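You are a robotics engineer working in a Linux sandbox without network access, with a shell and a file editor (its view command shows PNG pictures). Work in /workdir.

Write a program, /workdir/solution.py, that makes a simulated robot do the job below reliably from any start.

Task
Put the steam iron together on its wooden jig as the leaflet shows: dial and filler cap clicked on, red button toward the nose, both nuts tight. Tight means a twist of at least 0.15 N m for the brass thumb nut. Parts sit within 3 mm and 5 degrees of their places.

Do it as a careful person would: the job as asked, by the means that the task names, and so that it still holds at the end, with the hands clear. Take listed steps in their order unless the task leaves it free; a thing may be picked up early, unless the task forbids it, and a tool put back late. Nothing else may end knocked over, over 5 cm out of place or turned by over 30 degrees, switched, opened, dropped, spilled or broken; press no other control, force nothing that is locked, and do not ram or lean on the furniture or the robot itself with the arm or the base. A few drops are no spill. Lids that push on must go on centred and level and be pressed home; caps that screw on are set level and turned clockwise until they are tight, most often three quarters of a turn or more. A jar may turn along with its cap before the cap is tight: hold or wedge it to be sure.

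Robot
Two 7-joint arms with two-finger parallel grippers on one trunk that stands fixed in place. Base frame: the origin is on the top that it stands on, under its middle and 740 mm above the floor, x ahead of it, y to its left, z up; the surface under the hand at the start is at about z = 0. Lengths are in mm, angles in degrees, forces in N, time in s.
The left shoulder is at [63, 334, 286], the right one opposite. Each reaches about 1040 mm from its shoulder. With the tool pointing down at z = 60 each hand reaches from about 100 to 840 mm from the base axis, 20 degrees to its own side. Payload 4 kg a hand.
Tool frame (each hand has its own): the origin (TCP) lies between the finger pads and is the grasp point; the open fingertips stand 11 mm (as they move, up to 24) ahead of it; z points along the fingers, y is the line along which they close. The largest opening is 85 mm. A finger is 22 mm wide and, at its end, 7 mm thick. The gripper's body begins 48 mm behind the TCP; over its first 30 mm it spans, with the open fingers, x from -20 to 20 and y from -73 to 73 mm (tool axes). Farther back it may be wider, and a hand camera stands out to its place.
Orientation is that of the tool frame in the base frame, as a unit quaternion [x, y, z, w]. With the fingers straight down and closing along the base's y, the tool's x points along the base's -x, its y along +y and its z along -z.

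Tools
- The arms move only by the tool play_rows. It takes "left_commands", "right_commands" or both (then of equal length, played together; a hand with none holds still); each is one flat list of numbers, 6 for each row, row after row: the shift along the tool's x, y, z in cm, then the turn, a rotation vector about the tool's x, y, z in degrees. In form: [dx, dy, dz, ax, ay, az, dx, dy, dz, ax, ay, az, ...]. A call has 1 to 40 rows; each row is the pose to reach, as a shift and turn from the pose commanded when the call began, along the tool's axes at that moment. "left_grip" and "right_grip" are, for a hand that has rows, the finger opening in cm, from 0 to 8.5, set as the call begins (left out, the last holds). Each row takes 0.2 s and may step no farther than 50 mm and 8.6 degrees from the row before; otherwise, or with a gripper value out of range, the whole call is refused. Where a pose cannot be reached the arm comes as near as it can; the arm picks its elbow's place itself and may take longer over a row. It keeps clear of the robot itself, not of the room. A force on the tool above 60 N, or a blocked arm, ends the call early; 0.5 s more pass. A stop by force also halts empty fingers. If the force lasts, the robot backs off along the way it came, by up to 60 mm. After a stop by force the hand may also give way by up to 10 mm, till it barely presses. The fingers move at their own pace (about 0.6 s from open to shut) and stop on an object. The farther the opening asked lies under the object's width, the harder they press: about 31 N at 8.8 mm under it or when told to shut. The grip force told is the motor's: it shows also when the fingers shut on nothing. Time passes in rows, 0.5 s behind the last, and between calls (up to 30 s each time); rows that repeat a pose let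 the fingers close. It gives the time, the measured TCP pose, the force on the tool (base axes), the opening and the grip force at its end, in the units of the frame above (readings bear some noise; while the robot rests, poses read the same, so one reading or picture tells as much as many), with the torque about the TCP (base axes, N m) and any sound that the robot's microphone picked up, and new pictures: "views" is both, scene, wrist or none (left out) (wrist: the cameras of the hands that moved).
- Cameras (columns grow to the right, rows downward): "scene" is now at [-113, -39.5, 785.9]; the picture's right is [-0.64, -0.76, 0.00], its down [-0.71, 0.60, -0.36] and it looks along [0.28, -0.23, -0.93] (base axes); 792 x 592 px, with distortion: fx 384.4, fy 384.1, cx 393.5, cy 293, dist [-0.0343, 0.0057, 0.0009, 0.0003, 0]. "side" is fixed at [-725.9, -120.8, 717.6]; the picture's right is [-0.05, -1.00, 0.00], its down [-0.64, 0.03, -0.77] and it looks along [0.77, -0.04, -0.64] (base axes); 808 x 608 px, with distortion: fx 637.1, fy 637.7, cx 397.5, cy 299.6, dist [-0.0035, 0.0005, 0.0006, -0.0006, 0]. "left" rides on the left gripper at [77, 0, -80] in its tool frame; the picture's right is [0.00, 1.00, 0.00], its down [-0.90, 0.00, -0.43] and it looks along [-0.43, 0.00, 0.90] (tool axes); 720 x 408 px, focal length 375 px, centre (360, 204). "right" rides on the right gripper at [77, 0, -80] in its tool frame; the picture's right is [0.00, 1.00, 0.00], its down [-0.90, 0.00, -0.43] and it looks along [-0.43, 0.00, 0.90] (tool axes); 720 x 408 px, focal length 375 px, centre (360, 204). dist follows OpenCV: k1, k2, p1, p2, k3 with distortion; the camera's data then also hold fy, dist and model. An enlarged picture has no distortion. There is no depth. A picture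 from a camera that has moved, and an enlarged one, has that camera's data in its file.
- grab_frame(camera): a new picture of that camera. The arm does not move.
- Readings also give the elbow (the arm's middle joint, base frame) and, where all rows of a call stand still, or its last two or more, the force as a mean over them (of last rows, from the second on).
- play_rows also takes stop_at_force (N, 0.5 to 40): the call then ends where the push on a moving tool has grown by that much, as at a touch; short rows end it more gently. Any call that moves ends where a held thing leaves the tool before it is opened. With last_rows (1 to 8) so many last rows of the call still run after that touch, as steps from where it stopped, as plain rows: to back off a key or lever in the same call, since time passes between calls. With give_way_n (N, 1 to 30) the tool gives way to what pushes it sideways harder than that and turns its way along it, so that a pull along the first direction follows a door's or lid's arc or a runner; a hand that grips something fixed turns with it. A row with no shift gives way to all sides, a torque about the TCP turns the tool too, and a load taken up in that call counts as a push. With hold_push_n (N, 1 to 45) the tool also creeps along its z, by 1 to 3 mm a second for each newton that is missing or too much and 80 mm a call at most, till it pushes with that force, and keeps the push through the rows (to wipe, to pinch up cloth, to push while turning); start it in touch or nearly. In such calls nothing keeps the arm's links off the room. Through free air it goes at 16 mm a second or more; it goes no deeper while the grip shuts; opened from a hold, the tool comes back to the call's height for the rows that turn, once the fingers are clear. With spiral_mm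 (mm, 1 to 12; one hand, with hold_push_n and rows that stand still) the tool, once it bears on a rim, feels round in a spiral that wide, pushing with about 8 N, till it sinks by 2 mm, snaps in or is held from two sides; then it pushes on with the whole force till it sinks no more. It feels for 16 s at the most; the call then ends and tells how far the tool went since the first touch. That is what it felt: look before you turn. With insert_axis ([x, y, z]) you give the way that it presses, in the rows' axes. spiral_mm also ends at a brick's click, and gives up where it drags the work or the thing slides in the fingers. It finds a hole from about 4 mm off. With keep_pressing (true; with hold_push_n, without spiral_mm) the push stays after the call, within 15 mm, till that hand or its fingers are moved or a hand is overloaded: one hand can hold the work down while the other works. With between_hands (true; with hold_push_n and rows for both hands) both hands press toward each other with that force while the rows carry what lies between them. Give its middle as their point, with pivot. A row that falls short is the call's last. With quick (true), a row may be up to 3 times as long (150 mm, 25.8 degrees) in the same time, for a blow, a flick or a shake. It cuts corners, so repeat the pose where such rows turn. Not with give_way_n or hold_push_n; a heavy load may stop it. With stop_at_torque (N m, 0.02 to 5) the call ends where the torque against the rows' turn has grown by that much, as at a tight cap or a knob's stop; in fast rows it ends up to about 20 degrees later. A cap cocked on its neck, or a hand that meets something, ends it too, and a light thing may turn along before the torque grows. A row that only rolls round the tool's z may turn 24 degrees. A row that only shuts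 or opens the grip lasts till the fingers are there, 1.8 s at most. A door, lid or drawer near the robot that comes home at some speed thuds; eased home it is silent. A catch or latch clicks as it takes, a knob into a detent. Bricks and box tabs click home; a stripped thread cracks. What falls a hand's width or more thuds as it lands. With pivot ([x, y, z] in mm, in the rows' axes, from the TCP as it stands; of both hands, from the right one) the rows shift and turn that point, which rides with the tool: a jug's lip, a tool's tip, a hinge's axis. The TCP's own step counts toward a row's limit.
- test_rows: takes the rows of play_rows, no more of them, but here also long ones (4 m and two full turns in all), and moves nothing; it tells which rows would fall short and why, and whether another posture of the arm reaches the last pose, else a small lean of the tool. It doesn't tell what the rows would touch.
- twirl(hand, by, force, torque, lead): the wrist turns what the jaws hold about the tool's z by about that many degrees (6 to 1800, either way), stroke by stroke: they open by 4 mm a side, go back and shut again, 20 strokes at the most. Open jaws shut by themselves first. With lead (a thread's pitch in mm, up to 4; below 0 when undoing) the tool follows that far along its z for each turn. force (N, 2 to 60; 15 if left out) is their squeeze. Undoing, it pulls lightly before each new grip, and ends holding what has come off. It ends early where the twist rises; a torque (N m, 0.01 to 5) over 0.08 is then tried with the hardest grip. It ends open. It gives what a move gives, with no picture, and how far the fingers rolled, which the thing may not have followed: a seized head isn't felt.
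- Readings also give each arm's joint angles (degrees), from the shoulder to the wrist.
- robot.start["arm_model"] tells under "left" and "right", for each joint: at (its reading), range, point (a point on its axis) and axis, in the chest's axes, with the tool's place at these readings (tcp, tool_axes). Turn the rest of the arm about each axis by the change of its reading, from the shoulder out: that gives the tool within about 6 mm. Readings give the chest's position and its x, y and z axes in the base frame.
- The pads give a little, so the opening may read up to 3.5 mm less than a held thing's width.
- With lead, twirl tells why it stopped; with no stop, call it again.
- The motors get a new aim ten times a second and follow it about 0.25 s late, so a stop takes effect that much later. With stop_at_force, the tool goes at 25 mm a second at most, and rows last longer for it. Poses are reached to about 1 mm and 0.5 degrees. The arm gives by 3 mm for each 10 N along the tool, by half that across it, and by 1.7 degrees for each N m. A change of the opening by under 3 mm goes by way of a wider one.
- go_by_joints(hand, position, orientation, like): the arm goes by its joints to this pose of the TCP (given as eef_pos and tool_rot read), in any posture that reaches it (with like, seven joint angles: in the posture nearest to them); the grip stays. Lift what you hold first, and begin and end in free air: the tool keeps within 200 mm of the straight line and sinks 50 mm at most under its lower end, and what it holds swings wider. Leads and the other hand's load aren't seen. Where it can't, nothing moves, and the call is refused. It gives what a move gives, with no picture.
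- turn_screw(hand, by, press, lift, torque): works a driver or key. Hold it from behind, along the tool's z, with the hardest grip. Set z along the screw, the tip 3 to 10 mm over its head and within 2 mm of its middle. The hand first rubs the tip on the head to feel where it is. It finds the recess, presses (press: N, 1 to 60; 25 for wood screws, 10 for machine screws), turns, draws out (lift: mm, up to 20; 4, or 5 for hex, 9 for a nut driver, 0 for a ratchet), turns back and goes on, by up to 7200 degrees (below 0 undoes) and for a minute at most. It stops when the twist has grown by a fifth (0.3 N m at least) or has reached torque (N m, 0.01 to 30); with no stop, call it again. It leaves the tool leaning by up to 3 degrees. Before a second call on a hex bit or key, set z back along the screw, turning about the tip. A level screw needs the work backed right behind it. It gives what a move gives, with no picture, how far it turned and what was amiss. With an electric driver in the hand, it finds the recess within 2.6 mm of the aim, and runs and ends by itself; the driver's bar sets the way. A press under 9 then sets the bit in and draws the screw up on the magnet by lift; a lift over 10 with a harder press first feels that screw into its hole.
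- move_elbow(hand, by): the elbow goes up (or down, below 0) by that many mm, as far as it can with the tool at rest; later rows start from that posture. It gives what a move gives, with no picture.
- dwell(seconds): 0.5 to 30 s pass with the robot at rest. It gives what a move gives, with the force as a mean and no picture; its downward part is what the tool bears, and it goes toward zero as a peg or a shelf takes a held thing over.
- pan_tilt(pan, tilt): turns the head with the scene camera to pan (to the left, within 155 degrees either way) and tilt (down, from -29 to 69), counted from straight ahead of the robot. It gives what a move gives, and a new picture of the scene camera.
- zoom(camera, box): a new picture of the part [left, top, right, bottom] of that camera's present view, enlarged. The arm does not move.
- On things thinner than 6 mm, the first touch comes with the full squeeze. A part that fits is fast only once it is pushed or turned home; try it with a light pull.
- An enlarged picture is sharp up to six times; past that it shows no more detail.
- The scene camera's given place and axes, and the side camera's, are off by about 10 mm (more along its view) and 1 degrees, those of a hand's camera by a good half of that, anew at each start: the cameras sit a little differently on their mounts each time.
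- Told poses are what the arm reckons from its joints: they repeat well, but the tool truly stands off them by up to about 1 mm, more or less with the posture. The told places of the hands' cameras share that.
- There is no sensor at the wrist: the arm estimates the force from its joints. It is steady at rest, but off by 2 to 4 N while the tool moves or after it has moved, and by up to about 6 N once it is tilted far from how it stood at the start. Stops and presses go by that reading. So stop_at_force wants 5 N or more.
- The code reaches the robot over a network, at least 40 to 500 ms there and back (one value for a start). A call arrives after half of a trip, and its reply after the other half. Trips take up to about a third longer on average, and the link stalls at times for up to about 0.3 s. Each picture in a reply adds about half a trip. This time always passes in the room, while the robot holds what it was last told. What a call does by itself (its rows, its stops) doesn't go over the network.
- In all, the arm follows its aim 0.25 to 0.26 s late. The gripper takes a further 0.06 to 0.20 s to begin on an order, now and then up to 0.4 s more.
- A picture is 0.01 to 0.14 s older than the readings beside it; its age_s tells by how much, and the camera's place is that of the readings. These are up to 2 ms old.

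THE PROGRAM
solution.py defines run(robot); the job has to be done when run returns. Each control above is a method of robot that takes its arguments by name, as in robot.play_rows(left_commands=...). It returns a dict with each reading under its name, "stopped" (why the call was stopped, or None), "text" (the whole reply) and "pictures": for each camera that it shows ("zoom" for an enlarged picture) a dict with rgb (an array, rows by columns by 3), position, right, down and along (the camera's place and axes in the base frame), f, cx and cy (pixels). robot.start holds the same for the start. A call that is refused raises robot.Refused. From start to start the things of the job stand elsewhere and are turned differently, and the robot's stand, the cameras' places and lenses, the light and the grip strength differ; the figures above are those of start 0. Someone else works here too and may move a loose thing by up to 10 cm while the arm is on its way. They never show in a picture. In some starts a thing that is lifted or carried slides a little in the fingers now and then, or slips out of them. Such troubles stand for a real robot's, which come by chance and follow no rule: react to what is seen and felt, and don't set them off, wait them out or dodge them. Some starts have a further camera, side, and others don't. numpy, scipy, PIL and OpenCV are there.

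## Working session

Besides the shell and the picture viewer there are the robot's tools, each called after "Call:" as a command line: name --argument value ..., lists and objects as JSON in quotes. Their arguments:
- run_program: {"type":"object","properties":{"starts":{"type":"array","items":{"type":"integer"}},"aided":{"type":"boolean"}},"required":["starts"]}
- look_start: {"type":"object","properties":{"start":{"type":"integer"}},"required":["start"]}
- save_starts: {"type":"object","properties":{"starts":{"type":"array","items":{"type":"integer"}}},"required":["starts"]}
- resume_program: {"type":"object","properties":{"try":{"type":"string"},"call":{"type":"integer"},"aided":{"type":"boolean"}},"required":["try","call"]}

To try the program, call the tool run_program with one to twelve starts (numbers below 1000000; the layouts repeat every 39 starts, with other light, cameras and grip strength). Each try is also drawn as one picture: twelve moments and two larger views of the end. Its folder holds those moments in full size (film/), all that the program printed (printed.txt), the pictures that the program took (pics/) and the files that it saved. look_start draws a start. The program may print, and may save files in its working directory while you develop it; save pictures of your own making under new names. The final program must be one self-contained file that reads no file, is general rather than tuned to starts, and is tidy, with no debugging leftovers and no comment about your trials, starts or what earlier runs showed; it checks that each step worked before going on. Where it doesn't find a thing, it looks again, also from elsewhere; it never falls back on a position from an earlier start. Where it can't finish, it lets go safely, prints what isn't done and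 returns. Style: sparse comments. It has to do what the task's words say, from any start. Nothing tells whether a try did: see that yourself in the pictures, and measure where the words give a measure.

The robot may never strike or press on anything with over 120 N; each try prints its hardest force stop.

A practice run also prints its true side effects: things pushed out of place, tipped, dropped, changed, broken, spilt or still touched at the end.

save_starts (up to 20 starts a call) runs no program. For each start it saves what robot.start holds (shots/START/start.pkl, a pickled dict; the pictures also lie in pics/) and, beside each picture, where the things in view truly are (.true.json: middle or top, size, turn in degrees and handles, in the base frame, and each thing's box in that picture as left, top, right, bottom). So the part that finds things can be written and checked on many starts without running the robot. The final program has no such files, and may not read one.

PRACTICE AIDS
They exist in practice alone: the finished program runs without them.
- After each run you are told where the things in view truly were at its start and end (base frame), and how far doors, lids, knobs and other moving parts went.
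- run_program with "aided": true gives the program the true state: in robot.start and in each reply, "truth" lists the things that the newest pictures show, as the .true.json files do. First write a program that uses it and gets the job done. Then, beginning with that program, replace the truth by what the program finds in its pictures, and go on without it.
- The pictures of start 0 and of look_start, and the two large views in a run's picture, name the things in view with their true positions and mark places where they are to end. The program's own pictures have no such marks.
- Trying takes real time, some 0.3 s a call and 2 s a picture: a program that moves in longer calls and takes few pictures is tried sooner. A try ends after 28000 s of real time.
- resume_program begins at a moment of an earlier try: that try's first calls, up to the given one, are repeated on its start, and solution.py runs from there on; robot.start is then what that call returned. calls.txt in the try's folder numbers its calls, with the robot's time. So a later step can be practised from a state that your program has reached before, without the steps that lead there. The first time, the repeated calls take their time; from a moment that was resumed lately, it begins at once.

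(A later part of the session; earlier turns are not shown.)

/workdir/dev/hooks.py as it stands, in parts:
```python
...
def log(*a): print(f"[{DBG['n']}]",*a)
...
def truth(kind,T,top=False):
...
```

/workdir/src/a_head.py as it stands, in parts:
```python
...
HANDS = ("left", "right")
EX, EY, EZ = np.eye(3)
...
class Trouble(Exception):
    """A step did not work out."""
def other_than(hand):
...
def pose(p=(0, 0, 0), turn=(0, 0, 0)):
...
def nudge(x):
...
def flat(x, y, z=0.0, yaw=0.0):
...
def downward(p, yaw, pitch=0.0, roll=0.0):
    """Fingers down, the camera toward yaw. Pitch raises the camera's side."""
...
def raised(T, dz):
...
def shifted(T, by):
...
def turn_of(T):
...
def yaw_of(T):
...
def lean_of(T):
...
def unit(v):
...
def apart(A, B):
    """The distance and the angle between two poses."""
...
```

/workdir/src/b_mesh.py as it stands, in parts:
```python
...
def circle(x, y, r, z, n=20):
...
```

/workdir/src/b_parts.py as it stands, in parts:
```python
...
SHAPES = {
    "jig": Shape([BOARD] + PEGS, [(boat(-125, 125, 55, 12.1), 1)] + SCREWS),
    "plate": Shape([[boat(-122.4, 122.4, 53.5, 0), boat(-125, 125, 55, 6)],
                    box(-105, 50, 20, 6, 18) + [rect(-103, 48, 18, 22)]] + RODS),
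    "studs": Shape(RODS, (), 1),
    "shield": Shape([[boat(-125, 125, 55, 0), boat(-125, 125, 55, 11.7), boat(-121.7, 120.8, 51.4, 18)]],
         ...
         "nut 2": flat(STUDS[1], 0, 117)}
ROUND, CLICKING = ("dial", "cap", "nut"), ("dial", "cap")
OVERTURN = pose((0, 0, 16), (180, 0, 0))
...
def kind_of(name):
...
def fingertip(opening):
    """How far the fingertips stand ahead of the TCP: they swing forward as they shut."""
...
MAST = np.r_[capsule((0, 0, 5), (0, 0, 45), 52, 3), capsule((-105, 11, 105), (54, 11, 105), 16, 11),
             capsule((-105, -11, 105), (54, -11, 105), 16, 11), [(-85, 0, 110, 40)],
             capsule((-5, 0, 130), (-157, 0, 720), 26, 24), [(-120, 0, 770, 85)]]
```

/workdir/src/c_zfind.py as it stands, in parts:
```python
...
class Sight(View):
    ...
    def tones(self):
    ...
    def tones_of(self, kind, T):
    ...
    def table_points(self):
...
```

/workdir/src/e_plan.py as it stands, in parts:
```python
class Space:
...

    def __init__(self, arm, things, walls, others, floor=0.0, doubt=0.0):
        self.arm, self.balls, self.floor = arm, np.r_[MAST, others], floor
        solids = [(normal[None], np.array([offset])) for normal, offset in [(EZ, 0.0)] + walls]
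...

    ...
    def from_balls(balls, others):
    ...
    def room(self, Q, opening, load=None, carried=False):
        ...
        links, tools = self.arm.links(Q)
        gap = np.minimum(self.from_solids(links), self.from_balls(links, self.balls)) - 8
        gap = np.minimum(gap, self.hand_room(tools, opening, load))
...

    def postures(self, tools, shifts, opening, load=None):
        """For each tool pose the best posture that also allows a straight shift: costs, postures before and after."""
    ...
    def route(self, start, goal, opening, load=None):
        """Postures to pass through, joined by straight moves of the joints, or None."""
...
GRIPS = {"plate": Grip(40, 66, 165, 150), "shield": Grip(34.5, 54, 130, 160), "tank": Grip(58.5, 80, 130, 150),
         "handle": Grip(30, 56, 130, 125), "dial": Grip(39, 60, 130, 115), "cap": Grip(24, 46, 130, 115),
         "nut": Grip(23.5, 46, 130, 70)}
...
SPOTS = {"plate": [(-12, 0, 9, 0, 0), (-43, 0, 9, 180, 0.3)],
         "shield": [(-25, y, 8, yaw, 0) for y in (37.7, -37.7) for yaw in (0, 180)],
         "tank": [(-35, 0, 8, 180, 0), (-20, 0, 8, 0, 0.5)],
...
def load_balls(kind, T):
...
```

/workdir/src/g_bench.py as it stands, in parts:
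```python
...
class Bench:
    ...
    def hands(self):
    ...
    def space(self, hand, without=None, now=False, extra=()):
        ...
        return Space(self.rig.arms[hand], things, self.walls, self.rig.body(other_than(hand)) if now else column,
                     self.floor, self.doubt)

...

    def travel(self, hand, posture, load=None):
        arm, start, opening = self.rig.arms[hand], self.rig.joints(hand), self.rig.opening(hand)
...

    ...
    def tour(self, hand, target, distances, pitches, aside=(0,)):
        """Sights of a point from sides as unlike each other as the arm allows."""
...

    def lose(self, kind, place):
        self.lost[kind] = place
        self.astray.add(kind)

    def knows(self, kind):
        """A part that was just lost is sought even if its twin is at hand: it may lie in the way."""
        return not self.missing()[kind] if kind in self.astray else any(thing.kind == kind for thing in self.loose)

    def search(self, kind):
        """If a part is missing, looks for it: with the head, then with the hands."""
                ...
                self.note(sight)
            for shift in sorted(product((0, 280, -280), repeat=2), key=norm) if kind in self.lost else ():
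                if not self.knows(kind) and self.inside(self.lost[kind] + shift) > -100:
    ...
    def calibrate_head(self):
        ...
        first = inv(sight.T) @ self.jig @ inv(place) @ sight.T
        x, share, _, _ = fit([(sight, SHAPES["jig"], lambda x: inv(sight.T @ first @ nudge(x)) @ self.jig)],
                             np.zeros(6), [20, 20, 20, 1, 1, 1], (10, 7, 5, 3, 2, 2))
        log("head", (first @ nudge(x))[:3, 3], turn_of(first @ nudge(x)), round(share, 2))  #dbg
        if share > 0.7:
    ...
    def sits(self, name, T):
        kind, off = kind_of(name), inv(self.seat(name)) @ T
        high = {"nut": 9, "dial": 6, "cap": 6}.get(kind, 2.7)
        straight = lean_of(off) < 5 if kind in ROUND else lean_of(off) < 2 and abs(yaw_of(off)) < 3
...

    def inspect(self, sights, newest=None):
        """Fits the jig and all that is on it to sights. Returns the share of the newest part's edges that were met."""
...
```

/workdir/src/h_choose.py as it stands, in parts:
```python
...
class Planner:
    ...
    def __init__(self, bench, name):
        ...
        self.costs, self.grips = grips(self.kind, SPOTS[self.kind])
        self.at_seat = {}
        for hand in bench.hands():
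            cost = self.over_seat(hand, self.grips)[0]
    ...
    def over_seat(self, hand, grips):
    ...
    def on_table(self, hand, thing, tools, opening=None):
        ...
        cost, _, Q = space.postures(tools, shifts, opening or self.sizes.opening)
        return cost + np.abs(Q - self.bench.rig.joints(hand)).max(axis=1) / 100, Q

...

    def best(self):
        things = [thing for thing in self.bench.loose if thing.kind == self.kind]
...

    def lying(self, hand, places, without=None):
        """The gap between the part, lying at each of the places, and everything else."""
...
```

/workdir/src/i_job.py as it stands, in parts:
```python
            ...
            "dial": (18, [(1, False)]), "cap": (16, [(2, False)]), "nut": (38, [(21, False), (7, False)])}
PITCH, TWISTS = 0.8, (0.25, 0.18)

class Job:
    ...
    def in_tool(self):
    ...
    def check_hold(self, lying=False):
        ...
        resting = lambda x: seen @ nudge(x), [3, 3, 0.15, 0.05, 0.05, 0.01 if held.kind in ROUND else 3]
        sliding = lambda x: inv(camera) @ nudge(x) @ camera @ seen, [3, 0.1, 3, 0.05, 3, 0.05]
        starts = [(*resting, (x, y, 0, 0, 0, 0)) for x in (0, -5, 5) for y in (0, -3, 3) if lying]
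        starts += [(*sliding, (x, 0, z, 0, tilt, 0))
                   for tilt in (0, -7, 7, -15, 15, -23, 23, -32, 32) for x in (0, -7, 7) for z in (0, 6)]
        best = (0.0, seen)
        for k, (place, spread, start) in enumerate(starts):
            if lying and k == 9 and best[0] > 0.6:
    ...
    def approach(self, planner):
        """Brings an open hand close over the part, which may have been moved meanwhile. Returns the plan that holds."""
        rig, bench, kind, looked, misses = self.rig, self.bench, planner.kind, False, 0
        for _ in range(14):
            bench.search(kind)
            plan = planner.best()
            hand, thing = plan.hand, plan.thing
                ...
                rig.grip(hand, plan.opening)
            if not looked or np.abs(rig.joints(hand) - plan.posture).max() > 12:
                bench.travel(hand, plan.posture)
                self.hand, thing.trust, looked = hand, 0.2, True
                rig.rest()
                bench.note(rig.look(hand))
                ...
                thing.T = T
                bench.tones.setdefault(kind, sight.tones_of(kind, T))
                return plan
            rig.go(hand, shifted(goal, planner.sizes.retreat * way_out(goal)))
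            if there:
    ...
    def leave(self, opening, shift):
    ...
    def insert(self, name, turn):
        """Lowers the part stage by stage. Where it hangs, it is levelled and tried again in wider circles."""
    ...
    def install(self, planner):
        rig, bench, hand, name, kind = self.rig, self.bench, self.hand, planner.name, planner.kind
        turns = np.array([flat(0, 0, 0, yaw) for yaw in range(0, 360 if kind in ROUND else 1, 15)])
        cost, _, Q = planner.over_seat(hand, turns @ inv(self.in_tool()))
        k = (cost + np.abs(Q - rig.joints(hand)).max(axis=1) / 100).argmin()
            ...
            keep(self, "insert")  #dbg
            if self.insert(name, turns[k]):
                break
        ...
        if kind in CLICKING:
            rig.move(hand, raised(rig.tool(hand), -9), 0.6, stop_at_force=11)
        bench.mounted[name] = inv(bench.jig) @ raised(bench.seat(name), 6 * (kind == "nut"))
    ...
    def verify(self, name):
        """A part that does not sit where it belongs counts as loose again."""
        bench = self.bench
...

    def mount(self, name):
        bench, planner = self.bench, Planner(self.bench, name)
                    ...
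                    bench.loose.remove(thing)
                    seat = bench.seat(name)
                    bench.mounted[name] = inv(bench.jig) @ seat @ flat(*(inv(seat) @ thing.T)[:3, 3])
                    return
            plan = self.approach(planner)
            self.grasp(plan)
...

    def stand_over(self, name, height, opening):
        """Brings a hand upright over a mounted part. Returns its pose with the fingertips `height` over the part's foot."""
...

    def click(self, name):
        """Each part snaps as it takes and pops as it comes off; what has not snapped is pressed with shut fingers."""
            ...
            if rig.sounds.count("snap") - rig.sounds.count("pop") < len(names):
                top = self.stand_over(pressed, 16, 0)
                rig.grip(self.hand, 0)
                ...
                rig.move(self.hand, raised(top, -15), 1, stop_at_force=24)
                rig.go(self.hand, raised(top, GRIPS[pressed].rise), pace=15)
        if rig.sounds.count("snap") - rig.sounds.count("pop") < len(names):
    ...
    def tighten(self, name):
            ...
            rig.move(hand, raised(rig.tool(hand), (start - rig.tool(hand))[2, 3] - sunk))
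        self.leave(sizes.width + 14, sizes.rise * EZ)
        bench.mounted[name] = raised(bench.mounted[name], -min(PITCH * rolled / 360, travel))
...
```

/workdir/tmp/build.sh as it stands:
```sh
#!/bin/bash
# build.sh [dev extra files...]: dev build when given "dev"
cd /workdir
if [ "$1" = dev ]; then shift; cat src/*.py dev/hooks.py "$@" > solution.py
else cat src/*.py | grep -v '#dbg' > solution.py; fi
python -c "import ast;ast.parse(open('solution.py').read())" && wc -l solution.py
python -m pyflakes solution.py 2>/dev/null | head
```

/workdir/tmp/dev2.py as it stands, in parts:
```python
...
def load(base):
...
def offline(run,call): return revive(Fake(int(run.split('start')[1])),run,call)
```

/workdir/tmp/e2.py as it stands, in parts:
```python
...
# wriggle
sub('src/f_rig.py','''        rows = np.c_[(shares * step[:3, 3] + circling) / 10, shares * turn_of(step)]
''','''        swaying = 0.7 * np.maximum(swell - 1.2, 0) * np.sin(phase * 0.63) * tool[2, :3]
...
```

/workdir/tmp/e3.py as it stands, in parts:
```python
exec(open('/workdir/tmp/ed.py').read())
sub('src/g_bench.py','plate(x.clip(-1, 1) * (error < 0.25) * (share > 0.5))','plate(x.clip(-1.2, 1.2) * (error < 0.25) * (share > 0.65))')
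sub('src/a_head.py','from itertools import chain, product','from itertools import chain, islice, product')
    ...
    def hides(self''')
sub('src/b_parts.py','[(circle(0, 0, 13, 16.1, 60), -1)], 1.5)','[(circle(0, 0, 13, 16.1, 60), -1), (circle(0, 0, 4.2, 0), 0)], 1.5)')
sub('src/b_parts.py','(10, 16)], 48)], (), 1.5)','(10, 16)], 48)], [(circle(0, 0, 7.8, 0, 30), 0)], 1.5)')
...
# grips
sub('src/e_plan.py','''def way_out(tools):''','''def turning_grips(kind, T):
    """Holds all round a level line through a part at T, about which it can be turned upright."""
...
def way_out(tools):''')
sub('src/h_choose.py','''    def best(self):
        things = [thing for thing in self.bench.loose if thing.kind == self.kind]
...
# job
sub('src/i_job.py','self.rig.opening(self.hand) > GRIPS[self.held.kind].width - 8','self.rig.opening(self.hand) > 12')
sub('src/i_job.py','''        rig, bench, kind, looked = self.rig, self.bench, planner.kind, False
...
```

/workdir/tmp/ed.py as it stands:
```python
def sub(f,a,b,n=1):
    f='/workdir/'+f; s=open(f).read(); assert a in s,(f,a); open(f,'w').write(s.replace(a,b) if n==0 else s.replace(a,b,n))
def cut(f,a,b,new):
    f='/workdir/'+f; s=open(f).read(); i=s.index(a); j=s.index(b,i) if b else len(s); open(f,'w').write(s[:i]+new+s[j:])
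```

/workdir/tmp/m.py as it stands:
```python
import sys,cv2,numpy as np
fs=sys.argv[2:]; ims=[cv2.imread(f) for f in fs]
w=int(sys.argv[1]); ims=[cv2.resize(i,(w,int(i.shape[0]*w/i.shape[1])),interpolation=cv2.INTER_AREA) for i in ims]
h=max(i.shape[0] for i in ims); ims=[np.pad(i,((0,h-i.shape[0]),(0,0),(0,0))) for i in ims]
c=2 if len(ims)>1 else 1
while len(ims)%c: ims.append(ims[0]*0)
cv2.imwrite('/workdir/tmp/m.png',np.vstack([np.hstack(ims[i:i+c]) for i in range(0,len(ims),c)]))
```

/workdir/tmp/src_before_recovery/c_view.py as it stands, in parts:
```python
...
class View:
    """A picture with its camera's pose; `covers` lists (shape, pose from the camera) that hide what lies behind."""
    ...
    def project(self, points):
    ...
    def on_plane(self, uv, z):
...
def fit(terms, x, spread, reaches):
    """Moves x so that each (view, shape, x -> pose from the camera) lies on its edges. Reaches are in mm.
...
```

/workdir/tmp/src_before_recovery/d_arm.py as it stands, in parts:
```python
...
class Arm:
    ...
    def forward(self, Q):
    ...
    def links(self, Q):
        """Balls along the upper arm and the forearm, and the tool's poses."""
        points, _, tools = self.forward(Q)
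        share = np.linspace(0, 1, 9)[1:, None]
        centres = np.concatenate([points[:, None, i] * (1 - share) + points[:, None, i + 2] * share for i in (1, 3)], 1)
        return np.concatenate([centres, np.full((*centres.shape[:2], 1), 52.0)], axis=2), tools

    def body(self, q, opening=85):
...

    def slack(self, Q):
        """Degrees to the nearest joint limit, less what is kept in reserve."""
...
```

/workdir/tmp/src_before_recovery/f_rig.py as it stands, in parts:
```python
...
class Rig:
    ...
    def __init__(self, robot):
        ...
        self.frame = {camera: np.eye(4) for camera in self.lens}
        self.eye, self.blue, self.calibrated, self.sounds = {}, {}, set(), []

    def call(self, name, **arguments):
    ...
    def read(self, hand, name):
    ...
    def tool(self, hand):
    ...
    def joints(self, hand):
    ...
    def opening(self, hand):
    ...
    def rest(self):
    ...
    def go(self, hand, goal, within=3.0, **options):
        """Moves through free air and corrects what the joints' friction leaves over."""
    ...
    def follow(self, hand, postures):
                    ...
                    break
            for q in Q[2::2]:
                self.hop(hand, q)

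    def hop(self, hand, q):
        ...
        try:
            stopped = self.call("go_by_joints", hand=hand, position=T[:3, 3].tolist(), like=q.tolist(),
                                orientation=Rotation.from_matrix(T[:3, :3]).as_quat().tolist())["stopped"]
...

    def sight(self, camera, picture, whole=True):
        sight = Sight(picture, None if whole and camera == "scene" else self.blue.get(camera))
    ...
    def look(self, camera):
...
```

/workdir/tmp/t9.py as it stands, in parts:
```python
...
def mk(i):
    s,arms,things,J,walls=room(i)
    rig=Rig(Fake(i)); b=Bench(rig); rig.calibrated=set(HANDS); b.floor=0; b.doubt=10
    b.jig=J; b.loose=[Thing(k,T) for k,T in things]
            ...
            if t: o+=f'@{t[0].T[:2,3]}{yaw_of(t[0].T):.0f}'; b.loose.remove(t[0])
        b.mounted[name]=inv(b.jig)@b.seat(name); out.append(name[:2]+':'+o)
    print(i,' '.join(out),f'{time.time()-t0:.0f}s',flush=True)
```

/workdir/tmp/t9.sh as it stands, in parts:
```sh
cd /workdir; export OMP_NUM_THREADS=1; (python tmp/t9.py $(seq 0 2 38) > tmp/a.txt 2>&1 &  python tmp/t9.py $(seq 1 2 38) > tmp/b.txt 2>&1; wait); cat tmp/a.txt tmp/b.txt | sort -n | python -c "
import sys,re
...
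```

View /workdir/runs/023_start39/film.png

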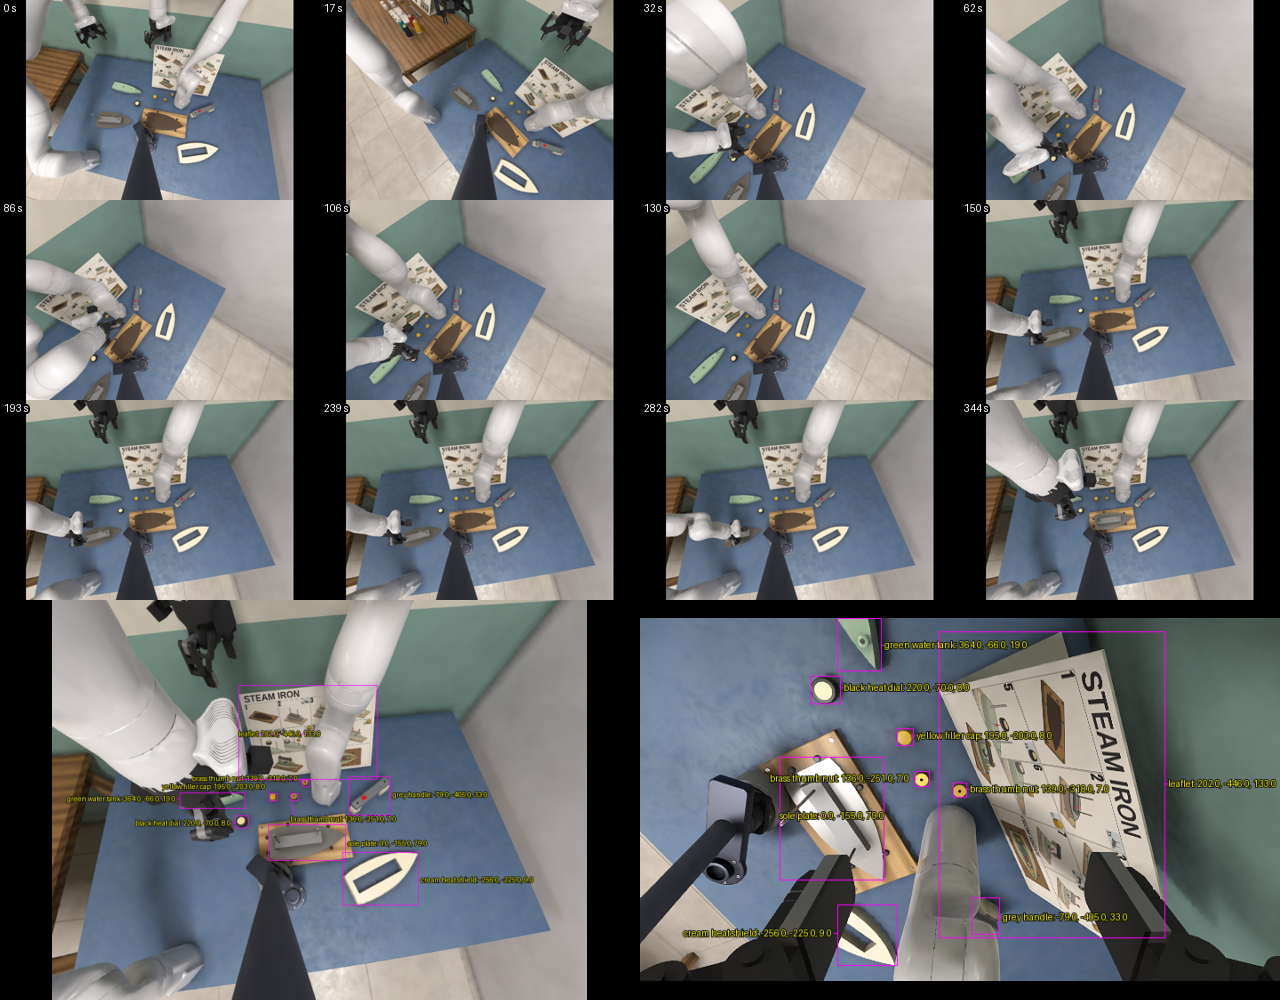

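```bash
cd /workdir && sed -n 1,75p src/c_zfind.py; cat > tmp/t27.py <<'E'
exec(open('/workdir/tmp/dev2.py').read())
j=offline('023_start72',55); r=j.rig; b=j.bench
for n,f in enumerate(('061','066','068','011')):
    s=r.sight('scene',load(f'/workdir/runs/023_start72/pics/{f}_scene.png')); P=s.table_points(); print(f,P.min(0),P.max(0))
    img=s.rgb[...,::-1].copy(); img[s.depth>0]//=2
    for u in s.project(np.c_[P,np.zeros(len(P))])[P[:,0]<-110]: cv2.circle(img,(int(u[0]),int(u[1])),1,(0,0,255),-1)
    cv2.imwrite(f'/workdir/tmp/s{n}.png',img)
E
python tmp/t27.py; python tmp/m.py 600 tmp/s[0-3].png
```

```text
# ---------------------------------------------------------------- finding things by their colours

# Ranges of lightness, warmth and greenness: logarithms of colour ratios, counted from the table's blue.
PAINTS = {
    "table": ((-1.3, 0.8), (-0.35, 0.21), (-0.08, 0.08)),
    "grey": ((-0.7, 1.5), (0.22, 0.62), (-0.06, 0.075)),
    "cream": ((0.2, 1.5), (0.3, 0.95), (-0.04, 0.125)),
    "ivory": ((0.1, 1.5), (0.35, 0.95), (0.0, 0.2)),
    "green": ((-0.3, 1.2), (0.2, 0.6), (0.095, 0.3)),
    "black": ((-4, -0.05), (0.2, 0.9), (-0.1, 0.16)),
    "yellow": ((-0.8, 1.5), (0.72, 4), (0.11, 1.2)),
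    "red": ((-1.5, 1), (0.7, 4), (-1.5, -0.15)),
    "wood": ((-0.25, 1.5), (0.45, 1.9), (-0.02, 0.25)),
    "mat": ((-1.5, -0.06), (0.5, 1.5), (-0.1, 0.15)),
}


def line(a, b, n):
    return np.linspace(a, b, n)


def on_leaflet(xs, heights):
    return np.array([(x, 152 * h - 96, 265 * h) for x in xs for h in heights])


# For each kind: points, the paint that shows there, a weight (below 0: must not show). The first group is sought.
PROBES = {
    "jig": [(boat(-112, 102, 43, 12), "mat", 2), (rect(-114, -95, 37, 12), "mat", 1),
            (outline([90, 105, 122], [44, 36, 28], 12), "wood", 1),
            (outline(np.linspace(-147, 128, 8), [66] * 8, 12), "wood", 2),
            (np.r_[outline(np.linspace(-174, 154, 7), [90] * 7, 6), rect(-176, 156, 30, 6)], "table", 2)],
    "plate": [(boat(-115, 106, 46, 6), "grey", 3), (line((-85, 0, 22), (35, 0, 22), 6), "grey", 2),
              (boat(-137, 144, 68, 3), "table", 4)],
    "shield": [(boat(-116, 104, 44, 18), "cream", 3), (line((-85, 0, 9), (30, 0, 9), 6), "table", 2),
               (boat(-141, 148, 72, 9), "table", 4)],
    "tank": [(boat(-103, 88, 19, 26), "green", 5), (boat(-134, 138, 50, 14), "table", 4)],
    "handle": [(line((31, 0, 66), (36, 0, 66), 2), "red", 2), (line((-72, 0, 60), (15, 0, 60), 7), "grey", 2.5),
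               (line((52, 0, 60), (70, 0, 60), 2), "grey", 1),
               (np.r_[rect(-25, 25, 34, 53), rect(-65, 65, 38, 53), rect(-104, 100, 1, 53)], "table", 3)],
    "dial": [(circle(0, 0, 6, 16, 6), "ivory", 3), (circle(0, 0, 17.5, 11, 10), "black", 3),
             (circle(0, 0, 33, 8, 10), "table", 3)],
    "cap": [(circle(0, 0, 6.5, 11, 8), "yellow", 5), (circle(0, 0, 25, 7, 10), "table", 4)],
    "leaflet": [(on_leaflet((-198, -105, 0, 105, 198), (0.04, 0.33, 0.62, 0.95)), "cream", 5),
                (np.r_[line((-200, -115, 0), (200, -115, 0), 8), rect(-232, 232, 12, 0) + [0, -85, 0]], "table", 4),
                (np.r_[on_leaflet((-230, 230), (0.55, 0.75, 0.95)), on_leaflet((-150, 0, 150), [1.08])], "cream", -2)],
}
PROBES["nut"] = PROBES["cap"]
FAR = 1e4


class Sight(View):
    """A view that knows its paints: +1 where a pixel has one, -1 where it has not, 0 where the robot is in the way."""

    def __init__(self, picture, blue=None):
        super().__init__(picture)
        self.depth = np.where(self.rgb.max(axis=2) > 0, FAR, 0).astype(np.float32)
        self.depth[[0, -1]] = self.depth[:, [0, -1]] = 0
        self.blue, self.maps = blue, {}
        self.camera, self.told = None, self.T

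    def mask_balls(self, balls):
        points = apply(inv(self.T), balls[:, :3])
        for k in np.argsort(balls[:, 3] - points[:, 2]):
            p, uv, radius = points[k], self.pixels(points[k]), balls[k, 3]
            if p[2] > max(radius, 0.57 * norm(p) - radius):
                cv2.circle(self.depth, uv.astype(int), int(self.f * radius * norm(p) / p[2] ** 2), p[2] - radius, -1)

    def mask_shape(self, shape, T):
        for k in range(len(shape.planes)):
            points = apply(T, shape.points[shape.owner == k])
            uv = self.pixels(points[points[:, 2] > 5]).clip(-1e4, 1e4)
            if len(uv):
                cv2.fillConvexPoly(self.depth, cv2.convexHull(uv.astype(np.int32)), 0)
061 [-364.08 -419.81] [1341.83  457.41]
066 [  28.3  -410.76] [1323.8   446.04]
068 [-106.48 -415.02] [1327.74  454.43]
011 [-361.77 -419.08] [1342.35  456.95]
```

View /workdir/tmp/m.png

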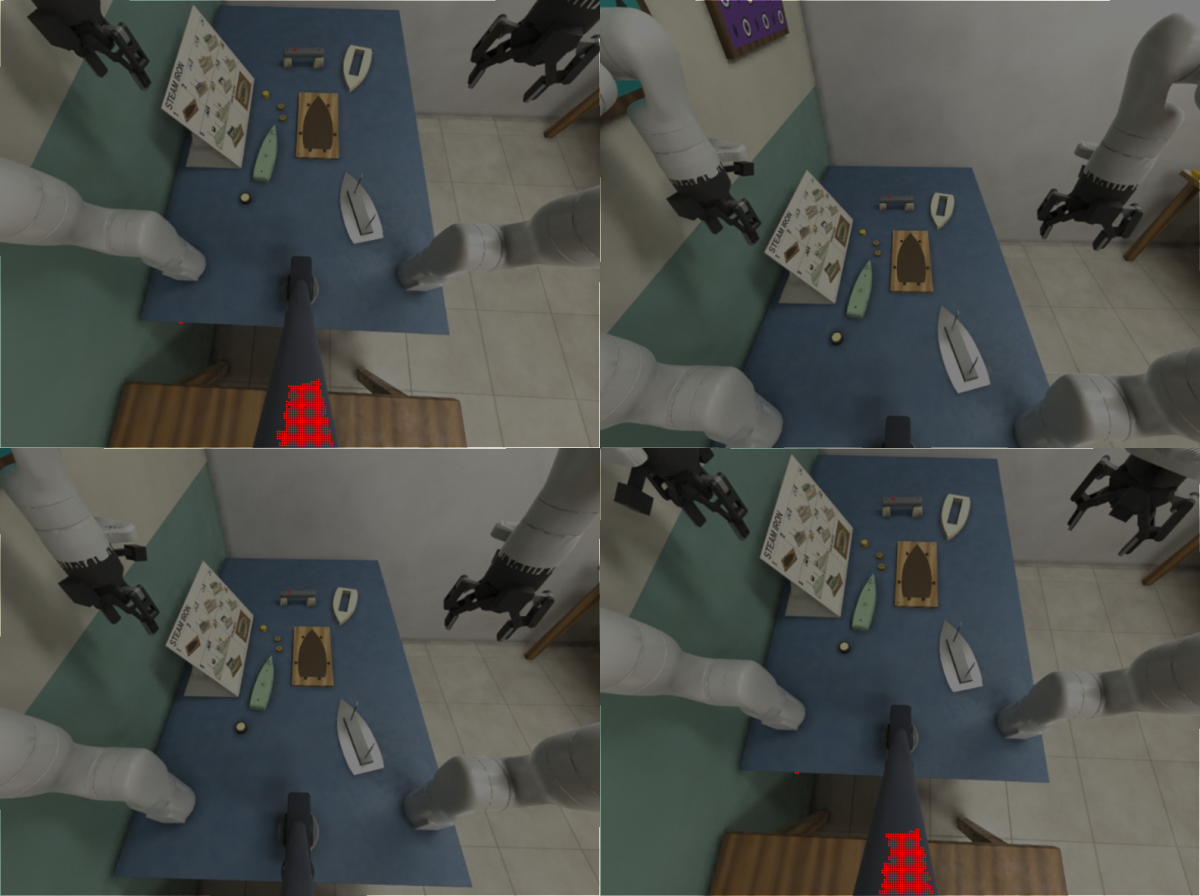

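```bash
cd /workdir && sed -n 75,191p src/c_zfind.py; cat > tmp/t28.py <<'E'
exec(open('/workdir/tmp/dev2.py').read())
s=View(load('/workdir/runs/023_start72/pics/066_scene.png'))
for uv in ((130*792/600,58*792/600),(188*792/600,38*792/600),(40*792/600,88*792/600),(2,110*792/600)):
    ray=s.T[:3,:3]@np.r_[(np.array(uv)-s.centre)/s.f,1]; print(s.T[:3,3]+ray*(441-s.T[1,3])/ray[1])
E
python tmp/t28.py
```

```text
                cv2.fillConvexPoly(self.depth, cv2.convexHull(uv.astype(np.int32)), 0)

    def in_sight(self, points, own=None):
        return super().in_sight(points, own) & (self.lookup(self.depth, self.pixels(points)) > points[:, 2])

    def lookup(self, image, uv):
        uv = np.clip(uv + 0.5, 0, self.size - 1).astype(int)
        return image[uv[..., 1], uv[..., 0]]

    def balance(self):
        """Measures the table's blue; what was known of it stays where too little of the table shows."""
        colours = self.soft[::3, ::3][self.depth[::3, ::3] == FAR] + 4
        blueness = np.log(colours[:, 2] / colours[:, 0]) - 2 * (colours[:, 2] < colours[:, 1])
        bluest = np.percentile(blueness, 95) if self.blue is None else np.log(self.blue[2] / self.blue[0]) + 0.04
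        if np.mean(blueness > bluest - 0.16) > 0.04:
            self.blue = np.median(colours[blueness > bluest - 0.16], axis=0)
        return self.blue

    def tones(self):
        if "tones" not in self.maps:
            r, g, b = np.log((self.soft + 4) / self.blue).transpose(2, 0, 1)
            self.maps["tones"] = np.stack([(r + g + b) / 3, r - b, g - (r + b) / 2], axis=2).astype(np.float32)
        return self.maps["tones"]

    def paint(self, name):
        if name not in self.maps:
            low, high = np.array(PAINTS[name], float).T
            self.maps[name] = (cv2.inRange(self.tones(), low, high) // 127).astype(np.int8) - 1
        return self.maps[name] * (self.depth == FAR)

    def tones_of(self, kind, T):
        uv = self.project(apply(T, flesh(kind)))
        return self.lookup(self.tones(), uv)[self.lookup(self.paint("table"), uv) < 0]

    def likeness(self, samples):
        """For each pixel how much it looks like the samples, from 0 to 1; a third where the robot is in the way."""
        scale = np.array([0.5, 0.06, 0.03]) + 0.4 * samples.std(axis=0)
        distance = KDTree(samples / scale).query(self.tones() / scale, [3], distance_upper_bound=4)[0][..., 0]
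        return np.where(self.depth == FAR, np.exp(-distance ** 2 / 2), 1 / 3)

    def table_points(self):
        mask = cv2.morphologyEx((self.paint("table") > 0).astype(np.uint8), cv2.MORPH_OPEN, np.ones((5, 5)))
        _, labels, stats, _ = cv2.connectedComponentsWithStats(mask)
        mask = (mask > 0) & (stats[labels, 4] > 2500)
        return self.on_plane(np.argwhere(mask[::3, ::3])[:, ::-1] * 3, 0)[:, :2]

    def rate(self, kind, places, z):
        """For rows of x, y, yaw: a score, and the worst agreement of a group of probes where it is in view."""
        c, s = np.cos(np.radians(places[:, 2:])), np.sin(np.radians(places[:, 2:]))
        means, shown = [], []
        for points, paint, weight in PROBES[kind]:
            x, y, height = points.T
            world = np.stack([places[:, :1] + c * x - s * y, places[:, 1:2] + s * x + c * y, z + height + 0 * c], 2)
            votes = np.sign(weight) * self.lookup(self.paint(paint), self.project(world))
            means.append(votes.mean(axis=1))
            shown.append(np.abs(votes).mean(axis=1))
        score = np.average(means, axis=0, weights=[abs(group[2]) for group in PROBES[kind]])
        return 0.6 * score + 0.4 * np.min(means, axis=0), (np.array(means) / np.maximum(shown, 0.3)).min(axis=0)

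    def find(self, kind, area, z=0.0):
        """Likely places of the kind inside the polygon `area`, as (score, pose), the best first."""
        step, extent = (4, 12) if kind in ROUND else {"leaflet": (16, 200), "handle": (6, 80)}.get(kind, (8, 120))
        low, high = area.min(axis=0), area.max(axis=0)
        grid = np.mgrid[low[0]:high[0]:step, low[1]:high[1]:step].transpose(1, 2, 0)
        points, paint, _ = PROBES[kind][0]
        top = np.dstack([grid, np.full(grid.shape[:2], z + points[:, 2].mean())])
        painted = (self.lookup(self.paint(paint), self.project(top)) > 0).astype(np.float32)
        close = cv2.blur(painted, (extent // step | 1,) * 2) > (0.002 if kind == "handle" else 0.15)
        inside = cv2.fillConvexPoly(np.zeros(close.shape, np.uint8), ((area - low) / step).astype(int)[:, ::-1], 1)
        cells = grid[close & (inside > 0)]
        yaws = [0] if kind in ROUND else range(-180, 180, 6)
        places = np.concatenate([np.c_[cells, np.full(len(cells), yaw)] for yaw in yaws])
        score = np.concatenate([self.rate(kind, chunk, z)[0] for chunk in np.array_split(places, len(yaws))])
        around = np.mgrid[-3:4, -3:4, -3:4].reshape(3, -1).T * [step / 3, step / 3, 0 if kind in ROUND else 2]
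        found = []
        while len(score) and score.max() > 0.15 and len(found) < 6:
            best = places[score.argmax()]
            score[(norm(places[:, :2] - best[:2], axis=1) < extent + 8) & (abs(wrap(places[:, 2] - best[2])) < 90)] = -1
            fine, agreement = self.rate(kind, best + around, z)
            x, y, yaw = best + around[fine >= fine.max() - 0.02].mean(axis=0)
            found.append((fine.max() * (agreement[fine.argmax()] > 0.45), flat(x, y, z, yaw)))
        return sorted((f for f in found if f[0] > 0.3), key=lambda f: -f[0])

    def settle(self, kind, T, reaches=(8, 5, 3, 2)):
        """Moves a thing that lies level onto its edges. Returns its pose and the share of its edges that were met."""
        back, spread = inv(self.T), [20, 20, 0.01 if kind in ROUND else 10]
        x, share, count, _ = fit([(self, SHAPES[kind], lambda x: back @ T @ flat(x[0], x[1], 0, x[2]))],
                                 np.zeros(3), spread, reaches)
        return T @ flat(x[0], x[1], 0, x[2]), share if count > 25 else 0.0

    def close_up(self, kind, T):
        """Settles a thing from several starts around where it was last seen."""
        best = (T, 0.0)
        for x, y in product((0, -5, 5), repeat=2):
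            best = max(best, self.settle(kind, T @ flat(x, y), (5, 4, 3, 2, 1.2)), key=lambda result: result[1])
            if best[1] > 0.85:
                break
        return best

    def belies(self, kind, T):
        """Whether neither a thing's colours nor, as under glare, its edges are where it was."""
        score = self.rate(kind, np.array([[*T[:2, 3], yaw_of(T)]]), T[2, 3])[0][0]
        return score < -0.25 and self.settle(kind, T, (6, 4, 3, 2))[1] < 0.75

    def brightness(self, T, radii, z):
        points = np.concatenate([circle(0, 0, radius, z) for radius in radii])
        return self.colours(self.project(apply(T, points))[None])[0].sum(axis=1)

    def has_hole(self, T):
        """Tells a nut from the cap."""
        return np.percentile(self.brightness(T, (0.7, 1.8, 3), 13), 10) < 0.85 * np.median(self.brightness(T, [7], 13))

    def shows_other_end(self, T):
        """Whether the cap, thought to lie at T, is the other way round: its underside has a dark bore."""
        facing = T[:3, 2] @ unit(self.T[:3, 3] - T[:3, 3])
        inner, rim = (np.median(self.brightness(T if facing > 0 else T @ OVERTURN, radii, 16)) for radii in ((4, 6), [10]))
        return abs(facing) > 0.35 and (inner < 0.72 * rim) == (facing > 0)
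[717.62 441.   678.95]
[1173.54  441.    663.01]
[412.27 441.   690.96]
[328.72 441.   683.86]
```

```bash
cd /workdir && cp -r src tmp/src_023 && python - <<'E'
exec(open('tmp/ed.py').read())
# table points: leave out the mast's top
sub('src/c_zfind.py','''        return self.on_plane(np.argwhere(mask[::3, ::3])[:, ::-1] * 3, 0)[:, :2]
''','''        points, eye = self.on_plane(np.argwhere(mask[::3, ::3])[:, ::-1] * 3, 0), self.T[:3, 3]
        past_mast = norm(np.cross(unit(points - eye)[:, None], MAST[-6:-2, :3] - eye), axis=2).min(axis=1) > 36
        return points[past_mast, :2]
''')
# elbow knuckle
sub('src/d_arm.py','''        """Balls along the upper arm and the forearm, and the tool's poses."""
        points, _, tools = self.forward(Q)
        share = np.linspace(0, 1, 9)[1:, None]
        centres = np.concatenate([points[:, None, i] * (1 - share) + points[:, None, i + 2] * share for i in (1, 3)], 1)
        return np.concatenate([centres, np.full((*centres.shape[:2], 1), 52.0)], axis=2), tools
''','''        """Balls along the upper arm, the forearm and the elbow's axle; and the tool's poses."""
        points, axes, tools = self.forward(Q)
        share = np.linspace(0, 1, 9)[1:, None]
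        centres = [points[:, None, i] * (1 - share) + points[:, None, i + 2] * share for i in (1, 3)]
        centres.append(points[:, None, 3] + axes[:, None, 3] * [[22], [-22]])
        return np.dstack([np.hstack(centres), np.tile([52.0] * 16 + [58.0] * 2, (len(tools), 1))]), tools
''')
# shield spots
sub('src/e_plan.py','''"shield": [(-25, y, 8, yaw, 0) for y in (37.7, -37.7) for yaw in (0, 180)],''','''"shield": [(x, y, 8, yaw, 0) for y in (37.7, -37.7) for x, yaw in ((-25, 0), (-32, 180))],''')
# wider berth after a bump
sub('src/e_plan.py','''floor=0.0, doubt=0.0):
        self.arm, self.balls, self.floor = arm, np.r_[MAST, others], floor''','''floor, doubt, berth):
        self.arm, self.balls, self.floor, self.berth = arm, np.r_[MAST, others], floor, berth''')
sub('src/e_plan.py','self.from_balls(links, self.balls)) - 8','self.from_balls(links, self.balls)) - self.berth')
sub('src/g_bench.py','''                     self.floor, self.doubt)''','''                     self.floor, self.doubt, 8 + 8 * min(self.rig.bumps, 3))''')
sub('src/f_rig.py','''        self.eye, self.blue, self.calibrated, self.sounds = {}, {}, set(), []''','''        self.eye, self.blue, self.calibrated, self.sounds, self.bumps = {}, {}, set(), [], 0''')
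sub('src/f_rig.py','''            for q in Q[2::2]:
                self.hop(hand, q)
''','''            for before, q in zip(Q[::2], Q[2::2]):
                stopped = self.hop(hand, q)
                if stopped:
                    self.bumps += 1
                    self.hop(hand, before)
                    raise Trouble(f"the {hand} arm was stopped: {stopped}")
''')
cut('src/f_rig.py','''            stopped = self.call("go_by_joints"''','''    def sight(''','''            return self.call("go_by_joints", hand=hand, position=T[:3, 3].tolist(), like=q.tolist(),
                             orientation=Rotation.from_matrix(T[:3, :3]).as_quat().tolist())["stopped"]
        except Trouble:
            log("hop refused", hand, self.joints(hand), q, self.joints(other_than(hand)))  #dbg
            for T in arm.forward(np.linspace(self.joints(hand), q, 5)[1:])[2]:
                self.go(hand, self.frame[hand] @ T, 6)
            return None

''')
# head calibration from several starts
cut('src/g_bench.py','''        x, share, _, _ = fit([(sight, SHAPES["jig"], lambda x: inv(sight.T @ first''','''        log("head"''','''        terms = [(sight, SHAPES["jig"], lambda x: inv(sight.T @ first @ nudge(x)) @ self.jig)]
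        tries = [fit(terms, np.zeros(6), [20, 20, 20, 1, 1, 1], (28, 20, 14, 10, 7, 5, 3, 2, 2)[k:]) for k in range(4)]
        x, share, _, _ = max(tries, key=lambda result: result[1])
''')
# sits
cut('src/g_bench.py','''        kind, off = kind_of(name), inv(self.seat(name)) @ T
        high =''','''    def inspect(''','''        off, (height, lean) = inv(self.seat(name)) @ T, SEATED[kind_of(name)]
        in_line = norm(off[:2, 3]) < 5 and (kind_of(name) in ROUND or abs(yaw_of(off)) < 4)
        return in_line and -5 < off[2, 3] < height and lean_of(off) < lean

''')
sub('src/b_parts.py','''ROUND, CLICKING =''','''# The height and the lean that a seated part may seem to have.
SEATED = {"plate": (3, 1), "shield": (4.5, 2.5), "tank": (6, 3.5), "handle": (6, 3.5), "dial": (6, 5), "cap": (6, 5),
          "nut": (9, 5)}
ROUND, CLICKING =''')
sub('src/g_bench.py','''    def travel(self, hand, posture, load=None):''','''    def leads_to(self, hand, posture):
        return self.space(hand).route(self.rig.joints(hand), posture, self.rig.opening(hand)) is not None

    def travel(self, hand, posture, load=None):''')
sub('src/g_bench.py','''            for shift in sorted(product((0, 280, -280)''','''            self.loose = [t for t in self.loose if t.kind not in self.astray or t.trust > 0.3]
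            for shift in sorted(product((0, 280, -280)''')
sub('src/g_bench.py','''    def lose(self, kind, place):
        self.lost[kind] = place
        self.astray.add(kind)
''','''    def lose(self, kind, place):
        self.lost[kind] = place
        self.astray.add(kind)

    def forget(self, kind):
        self.loose = [thing for thing in self.loose if thing.kind != kind]
        self.astray.add(kind)
''')
# planner
cut('src/h_choose.py','''    def best(self):''','''    def lying(''','''    def passable(self, plan):
        """Whether the arm finds a way to the part and, if it is to go straight there, on to the seat."""
        if not self.bench.leads_to(plan.hand, plan.posture):
            return False
        if plan.purpose != "seat":
            return True
        cost, _, Q = self.over_seat(plan.hand, self.turns @ plan.grip)
        space, load = self.bench.space(plan.hand, plan.thing), load_balls(self.kind, inv(plan.grip))
        return space.route(plan.posture, Q[cost.argmin()], self.sizes.width, load) is not None

    def best(self):
        things = [thing for thing in self.bench.loose if thing.kind == self.kind]
        for source, askew in ((self.rescues, True), (self.plans, False), (self.tows, False)):
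            plans = [plan for thing in things if thing.askew == askew for plan in source(thing)]
            for plan in sorted(plans, key=lambda plan: plan.cost):
                if self.passable(plan):
                    return plan
        self.bench.forget(self.kind)
        raise Trouble(f"the {self.kind} is out of reach")

''')
sub('src/h_choose.py','''        self.at_seat = {}
''','''        self.turns = np.array([flat(0, 0, 0, yaw) for yaw in range(0, 360 if self.kind in ROUND else 1, 15)])
        self.at_seat, self.inertia = {}, 0.01
''')
sub('src/h_choose.py','''        return cost + np.abs(Q - self.bench.rig.joints(hand)).max(axis=1) / 100, Q''','''        return cost + np.abs(Q - self.bench.rig.joints(hand)).max(axis=1) * self.inertia, Q''')
# job
sub('src/i_job.py','''        rig, bench, kind, looked, misses = self.rig, self.bench, planner.kind, False, 0
        for _ in range(14):
            bench.search(kind)
''','''        rig, bench, kind, looks, misses = self.rig, self.bench, planner.kind, 0, 0
        for _ in range(14):
            bench.search(kind)
            planner.inertia = 0.01 * (1 + min(looks, 4)) ** 1.5
''')
sub('src/i_job.py','''            if not looked or np.abs(rig.joints(hand) - plan.posture).max() > 12:
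                bench.travel(hand, plan.posture)
                self.hand, thing.trust, looked = hand, 0.2, True
''','''            if not looks or not rig.arms[hand].alike(rig.joints(hand), plan.posture):
                bench.travel(hand, plan.posture)
                self.hand, thing.trust, looks = hand, 0.2, looks + 1
''')
sub('src/i_job.py','''                bench.tones.setdefault(kind, sight.tones_of(kind, T))
''','''                bench.tones.setdefault(kind, sight.tones_of(kind, T))
                planner.inertia = 0.01
''')
sub('src/d_arm.py','''    def slack(self, Q):''','''    def alike(self, q, other):
        """With the upper arm upright, the first and the third joint make up for each other."""
        points, _, tools = self.forward([q, other])
        return norm(points[0] - points[1], axis=1).max() < 80 and apart(*tools)[1] < 14 and np.abs(q - other).max() < 45

    def slack(self, Q):''')
sub('src/i_job.py','''        sliding = lambda x: inv(camera) @ nudge(x) @ camera @ seen, [3, 0.1, 3, 0.05, 3, 0.05]
        starts = [(*resting, (x, y, 0, 0, 0, 0)) for x in (0, -5, 5) for y in (0, -3, 3) if lying]
        starts += [(*sliding, (x, 0, z, 0, tilt, 0))
''','''        sliding = lambda x: inv(camera) @ nudge(x) @ camera @ seen, [3, 0.1, 3, 0.05, 3, 0.05]
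        loose = sliding if held.kind in ROUND else (sliding[0], [3, 0.7, 3, 0.7, 3, 1])
        starts = [(*resting, (x, y, 0, 0, 0, 0)) for x in (0, -5, 5) for y in (0, -3, 3) if lying]
        starts += [(*sliding, np.zeros(6))] * (held.kind != "shield")
        starts += [(*loose, (x, 0, z, 0, tilt, 0))
''')
sub('src/i_job.py','''        turns = np.array([flat(0, 0, 0, yaw) for yaw in range(0, 360 if kind in ROUND else 1, 15)])
        cost, _, Q = planner.over_seat(hand, turns @ inv(self.in_tool()))''','''        cost, _, Q = planner.over_seat(hand, planner.turns @ inv(self.in_tool()))''')
sub('src/i_job.py','self.insert(name, turns[k])','self.insert(name, planner.turns[k])')
sub('src/i_job.py','raised(rig.tool(hand), -9), 0.6, stop_at_force=11)','raised(rig.tool(hand), -13), 0.6, stop_at_force=13)')
cut('src/i_job.py','''        """A part that does not sit where it belongs counts''','''    def mount(''','''        """A part counts as loose again if it is not seen to sit where it belongs, from here or from other sides."""
        bench, kind, expected = self.bench, kind_of(name), self.bench.mounted[name]
        place = (bench.jig @ expected)[:3, 3]
        for sight in chain([self.rig.look(self.hand)], islice(bench.tour(self.hand, place, (270, 330), (0, 25)), 2)):
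            bench.mounted[name] = expected
            share = bench.inspect([sight], name)
            T = bench.jig @ bench.mounted[name]
            off = inv(bench.seat(name)) @ T; log("verify", name, round(share, 2), off[:3, 3], round(lean_of(off), 2), round(yaw_of(off), 2)); truth(kind, T)  #dbg
            if share > 0.6 and bench.sits(name, T):
                return bench.set_down(name, T)
        del bench.mounted[name]
        bench.lose(kind, place[:2])
        raise Trouble(f"the {name} does not sit right")

''')
sub('src/i_job.py','''                    seat = bench.seat(name)
                    bench.mounted[name] = inv(bench.jig) @ seat @ flat(*(inv(seat) @ thing.T)[:3, 3])
                    return
''','''                    return bench.set_down(name, thing.T)
''')
sub('src/g_bench.py','''    def inspect(self, sights''','''    def set_down(self, name, T):
        """Books a part as seated at T, as far as its seat leaves it play."""
        seat = self.seat(name)
        off = inv(seat) @ T
        if kind_of(name) in ROUND:
            off = flat(*off[:3, 3])
        else:
            play = np.array([2, 2, 1.6, 0.8, 0.8, 2])
            off = nudge(np.r_[off[:3, 3], turn_of(off)].clip(-play, play))
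        self.mounted[name] = inv(self.jig) @ seat @ off

    def inspect(self, sights''')
cut('src/i_job.py','''    def stand_over(''','''    def click(''','''    def stand_over(self, name, height, opening, pitches=(0,)):
        """Brings a hand over a mounted part. Returns its pose with the fingertips `height` over the part's foot."""
        rig, bench, options = self.rig, self.bench, []
        foot = (bench.jig @ bench.mounted[name])[:3, 3]
        turns = np.array(list(product(range(-180, 180, 15), pitches)))
        tools = np.array([downward(foot + height * EZ, *turn) for turn in turns]) @ pose((0, 0, -fingertip(opening)))
        for hand in bench.hands():
            cost, _, Q = bench.space(hand).postures(raised(tools, 7), (OVERHEAD - 7) * EZ, opening + 14)
            cost += np.abs(Q - rig.joints(hand)).max(axis=1) / 60 + np.abs(Q[:, 6]) / 200 + np.abs(turns[:, 1]) / 4
            options.append((cost.min(), hand, cost.argmin(), Q))
        for cost, hand, k, Q in sorted(options, key=lambda option: option[0]):
            if np.isfinite(cost) and bench.leads_to(hand, Q[k]):
                bench.travel(hand, Q[k])
                self.hand = hand
                rig.rest()
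                bench.inspect([rig.look(hand)])
                return shifted(tools[k], (bench.jig @ bench.mounted[name])[:3, 3] - foot)
        raise Trouble(f"no hand gets at the {name}")

''')
sub('src/i_job.py','self.stand_over(pressed, 16, 0)','self.stand_over(pressed, 16, 0, (0, 10, -10, 20, -20))')
sub('src/i_job.py','raised(top, GRIPS[pressed].rise)','raised(top, OVERHEAD)')
sub('src/i_job.py','self.leave(sizes.width + 14, sizes.rise * EZ)','self.leave(sizes.width + 14, OVERHEAD * EZ)')
sub('src/i_job.py','PITCH, TWISTS = 0.8, (0.25, 0.18)','PITCH, TWISTS, OVERHEAD = 0.8, (0.25, 0.18), 75')
E
grep -n "Space(" src/*.py tmp/*.py | head; cat dev/main.py dev/cfg.py
```

```text
src/g_bench.py:97:        return Space(self.rig.arms[hand], things, self.walls, self.rig.body(other_than(hand)) if now else column,
tmp/t5.py:10:            sp=Space(arms[h],rest+stack,walls,others)
tmp/t5.py:12:            sp=Space(arms[h],rest+stack[:1]+(stack[1:2] if k in ROUND else []),walls,others)

def run(robot):
    import io,sys,traceback,time
    out=sys.stdout; sys.stdout=f=open('log.txt','w',buffering=1); t0=time.time()
    j=Job(robot)
    try: j.run()
    except Exception: traceback.print_exc(file=f)
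    sys.stdout=out; L=open('log.txt').read().split('\n')
    print(' '.join(l[:110] for l in L if l.startswith(('Setback','Not done','The iron')) or 'Error' in l)[-500:],f'{time.time()-t0:.0f}s')
RESUME=('014_start8',245); TODO=['handle','nut 2']; FLIP=['nut 1']; DBG['max']=750
```

```bash
cd /workdir && python - <<'E'
exec(open('tmp/ed.py').read())
sub('tmp/t9.py',"""        b.mounted[name]=inv(b.jig)@b.seat(name); out""","""        b.mounted[name]=inv(b.jig)@b.seat(name)
        if kind_of(name) in ROUND:
            nut='nut' in name; foot=b.seat(name)[:3,3]+(6 if nut else 1)*EZ; op=23.5 if nut else 0
            tools=np.array([downward(foot+(3.5 if nut else 16)*EZ,y,p) for y in range(-180,180,15) for p in ((0,) if nut else (0,10,-10,20,-20))])@pose((0,0,-fingertip(op)))
            if min(b.space(h).postures(raised(tools,7),(OVERHEAD-7)*EZ,op+14)[0].min() for h in HANDS)>3: o+='!stand'
        out""")
sub('tmp/t9.py',"rig.calibrated=set(HANDS);","rig.calibrated=set(HANDS); rig.state.update({h+'_gripper_width':60 for h in HANDS});")
E
time bash tmp/t9.sh
```

```text
0 14s | 1 sh:lR16>R2 ha:lL21>R1 10s | 4 sh:lL16>L2 12s | 5 sh:tR24[30]>tR8[12]>R2 16s | 6 10s | 7 10s | 8 pl:tL4[10]>L2 12s | 11 sh:lR16>R1 10s | 15 sh:lR17>L1 ha:lR19>L1 12s | 17 pl:tL3[10]>L3 10s | 19 di:tL6[13]>L2 19s | 20 sh:lR17>L1 11s | 21 sh:tR9[26]>R2 ha:tL14[42]>lR20>R1 16s | 27 pl:tL5[10]>R1 13s | 29 10s | 30 sh:tR13[42]>lL18>L1 13s | 31 sh:lR20>R1 12s | 32 10s | 33 sh:lR17>R1 ha:tL27[42]>tL12[22]>lL19>L1 19s | 34 10s | 35 10s | 36 10s | 37 10s | 38 10s | 
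real	3m42.004s
user	6m48.080s
sys	0m5.315s
```

```bash
cd /workdir && tmp/build.sh dev dev/main.py
```

```text
2099 solution.py
```

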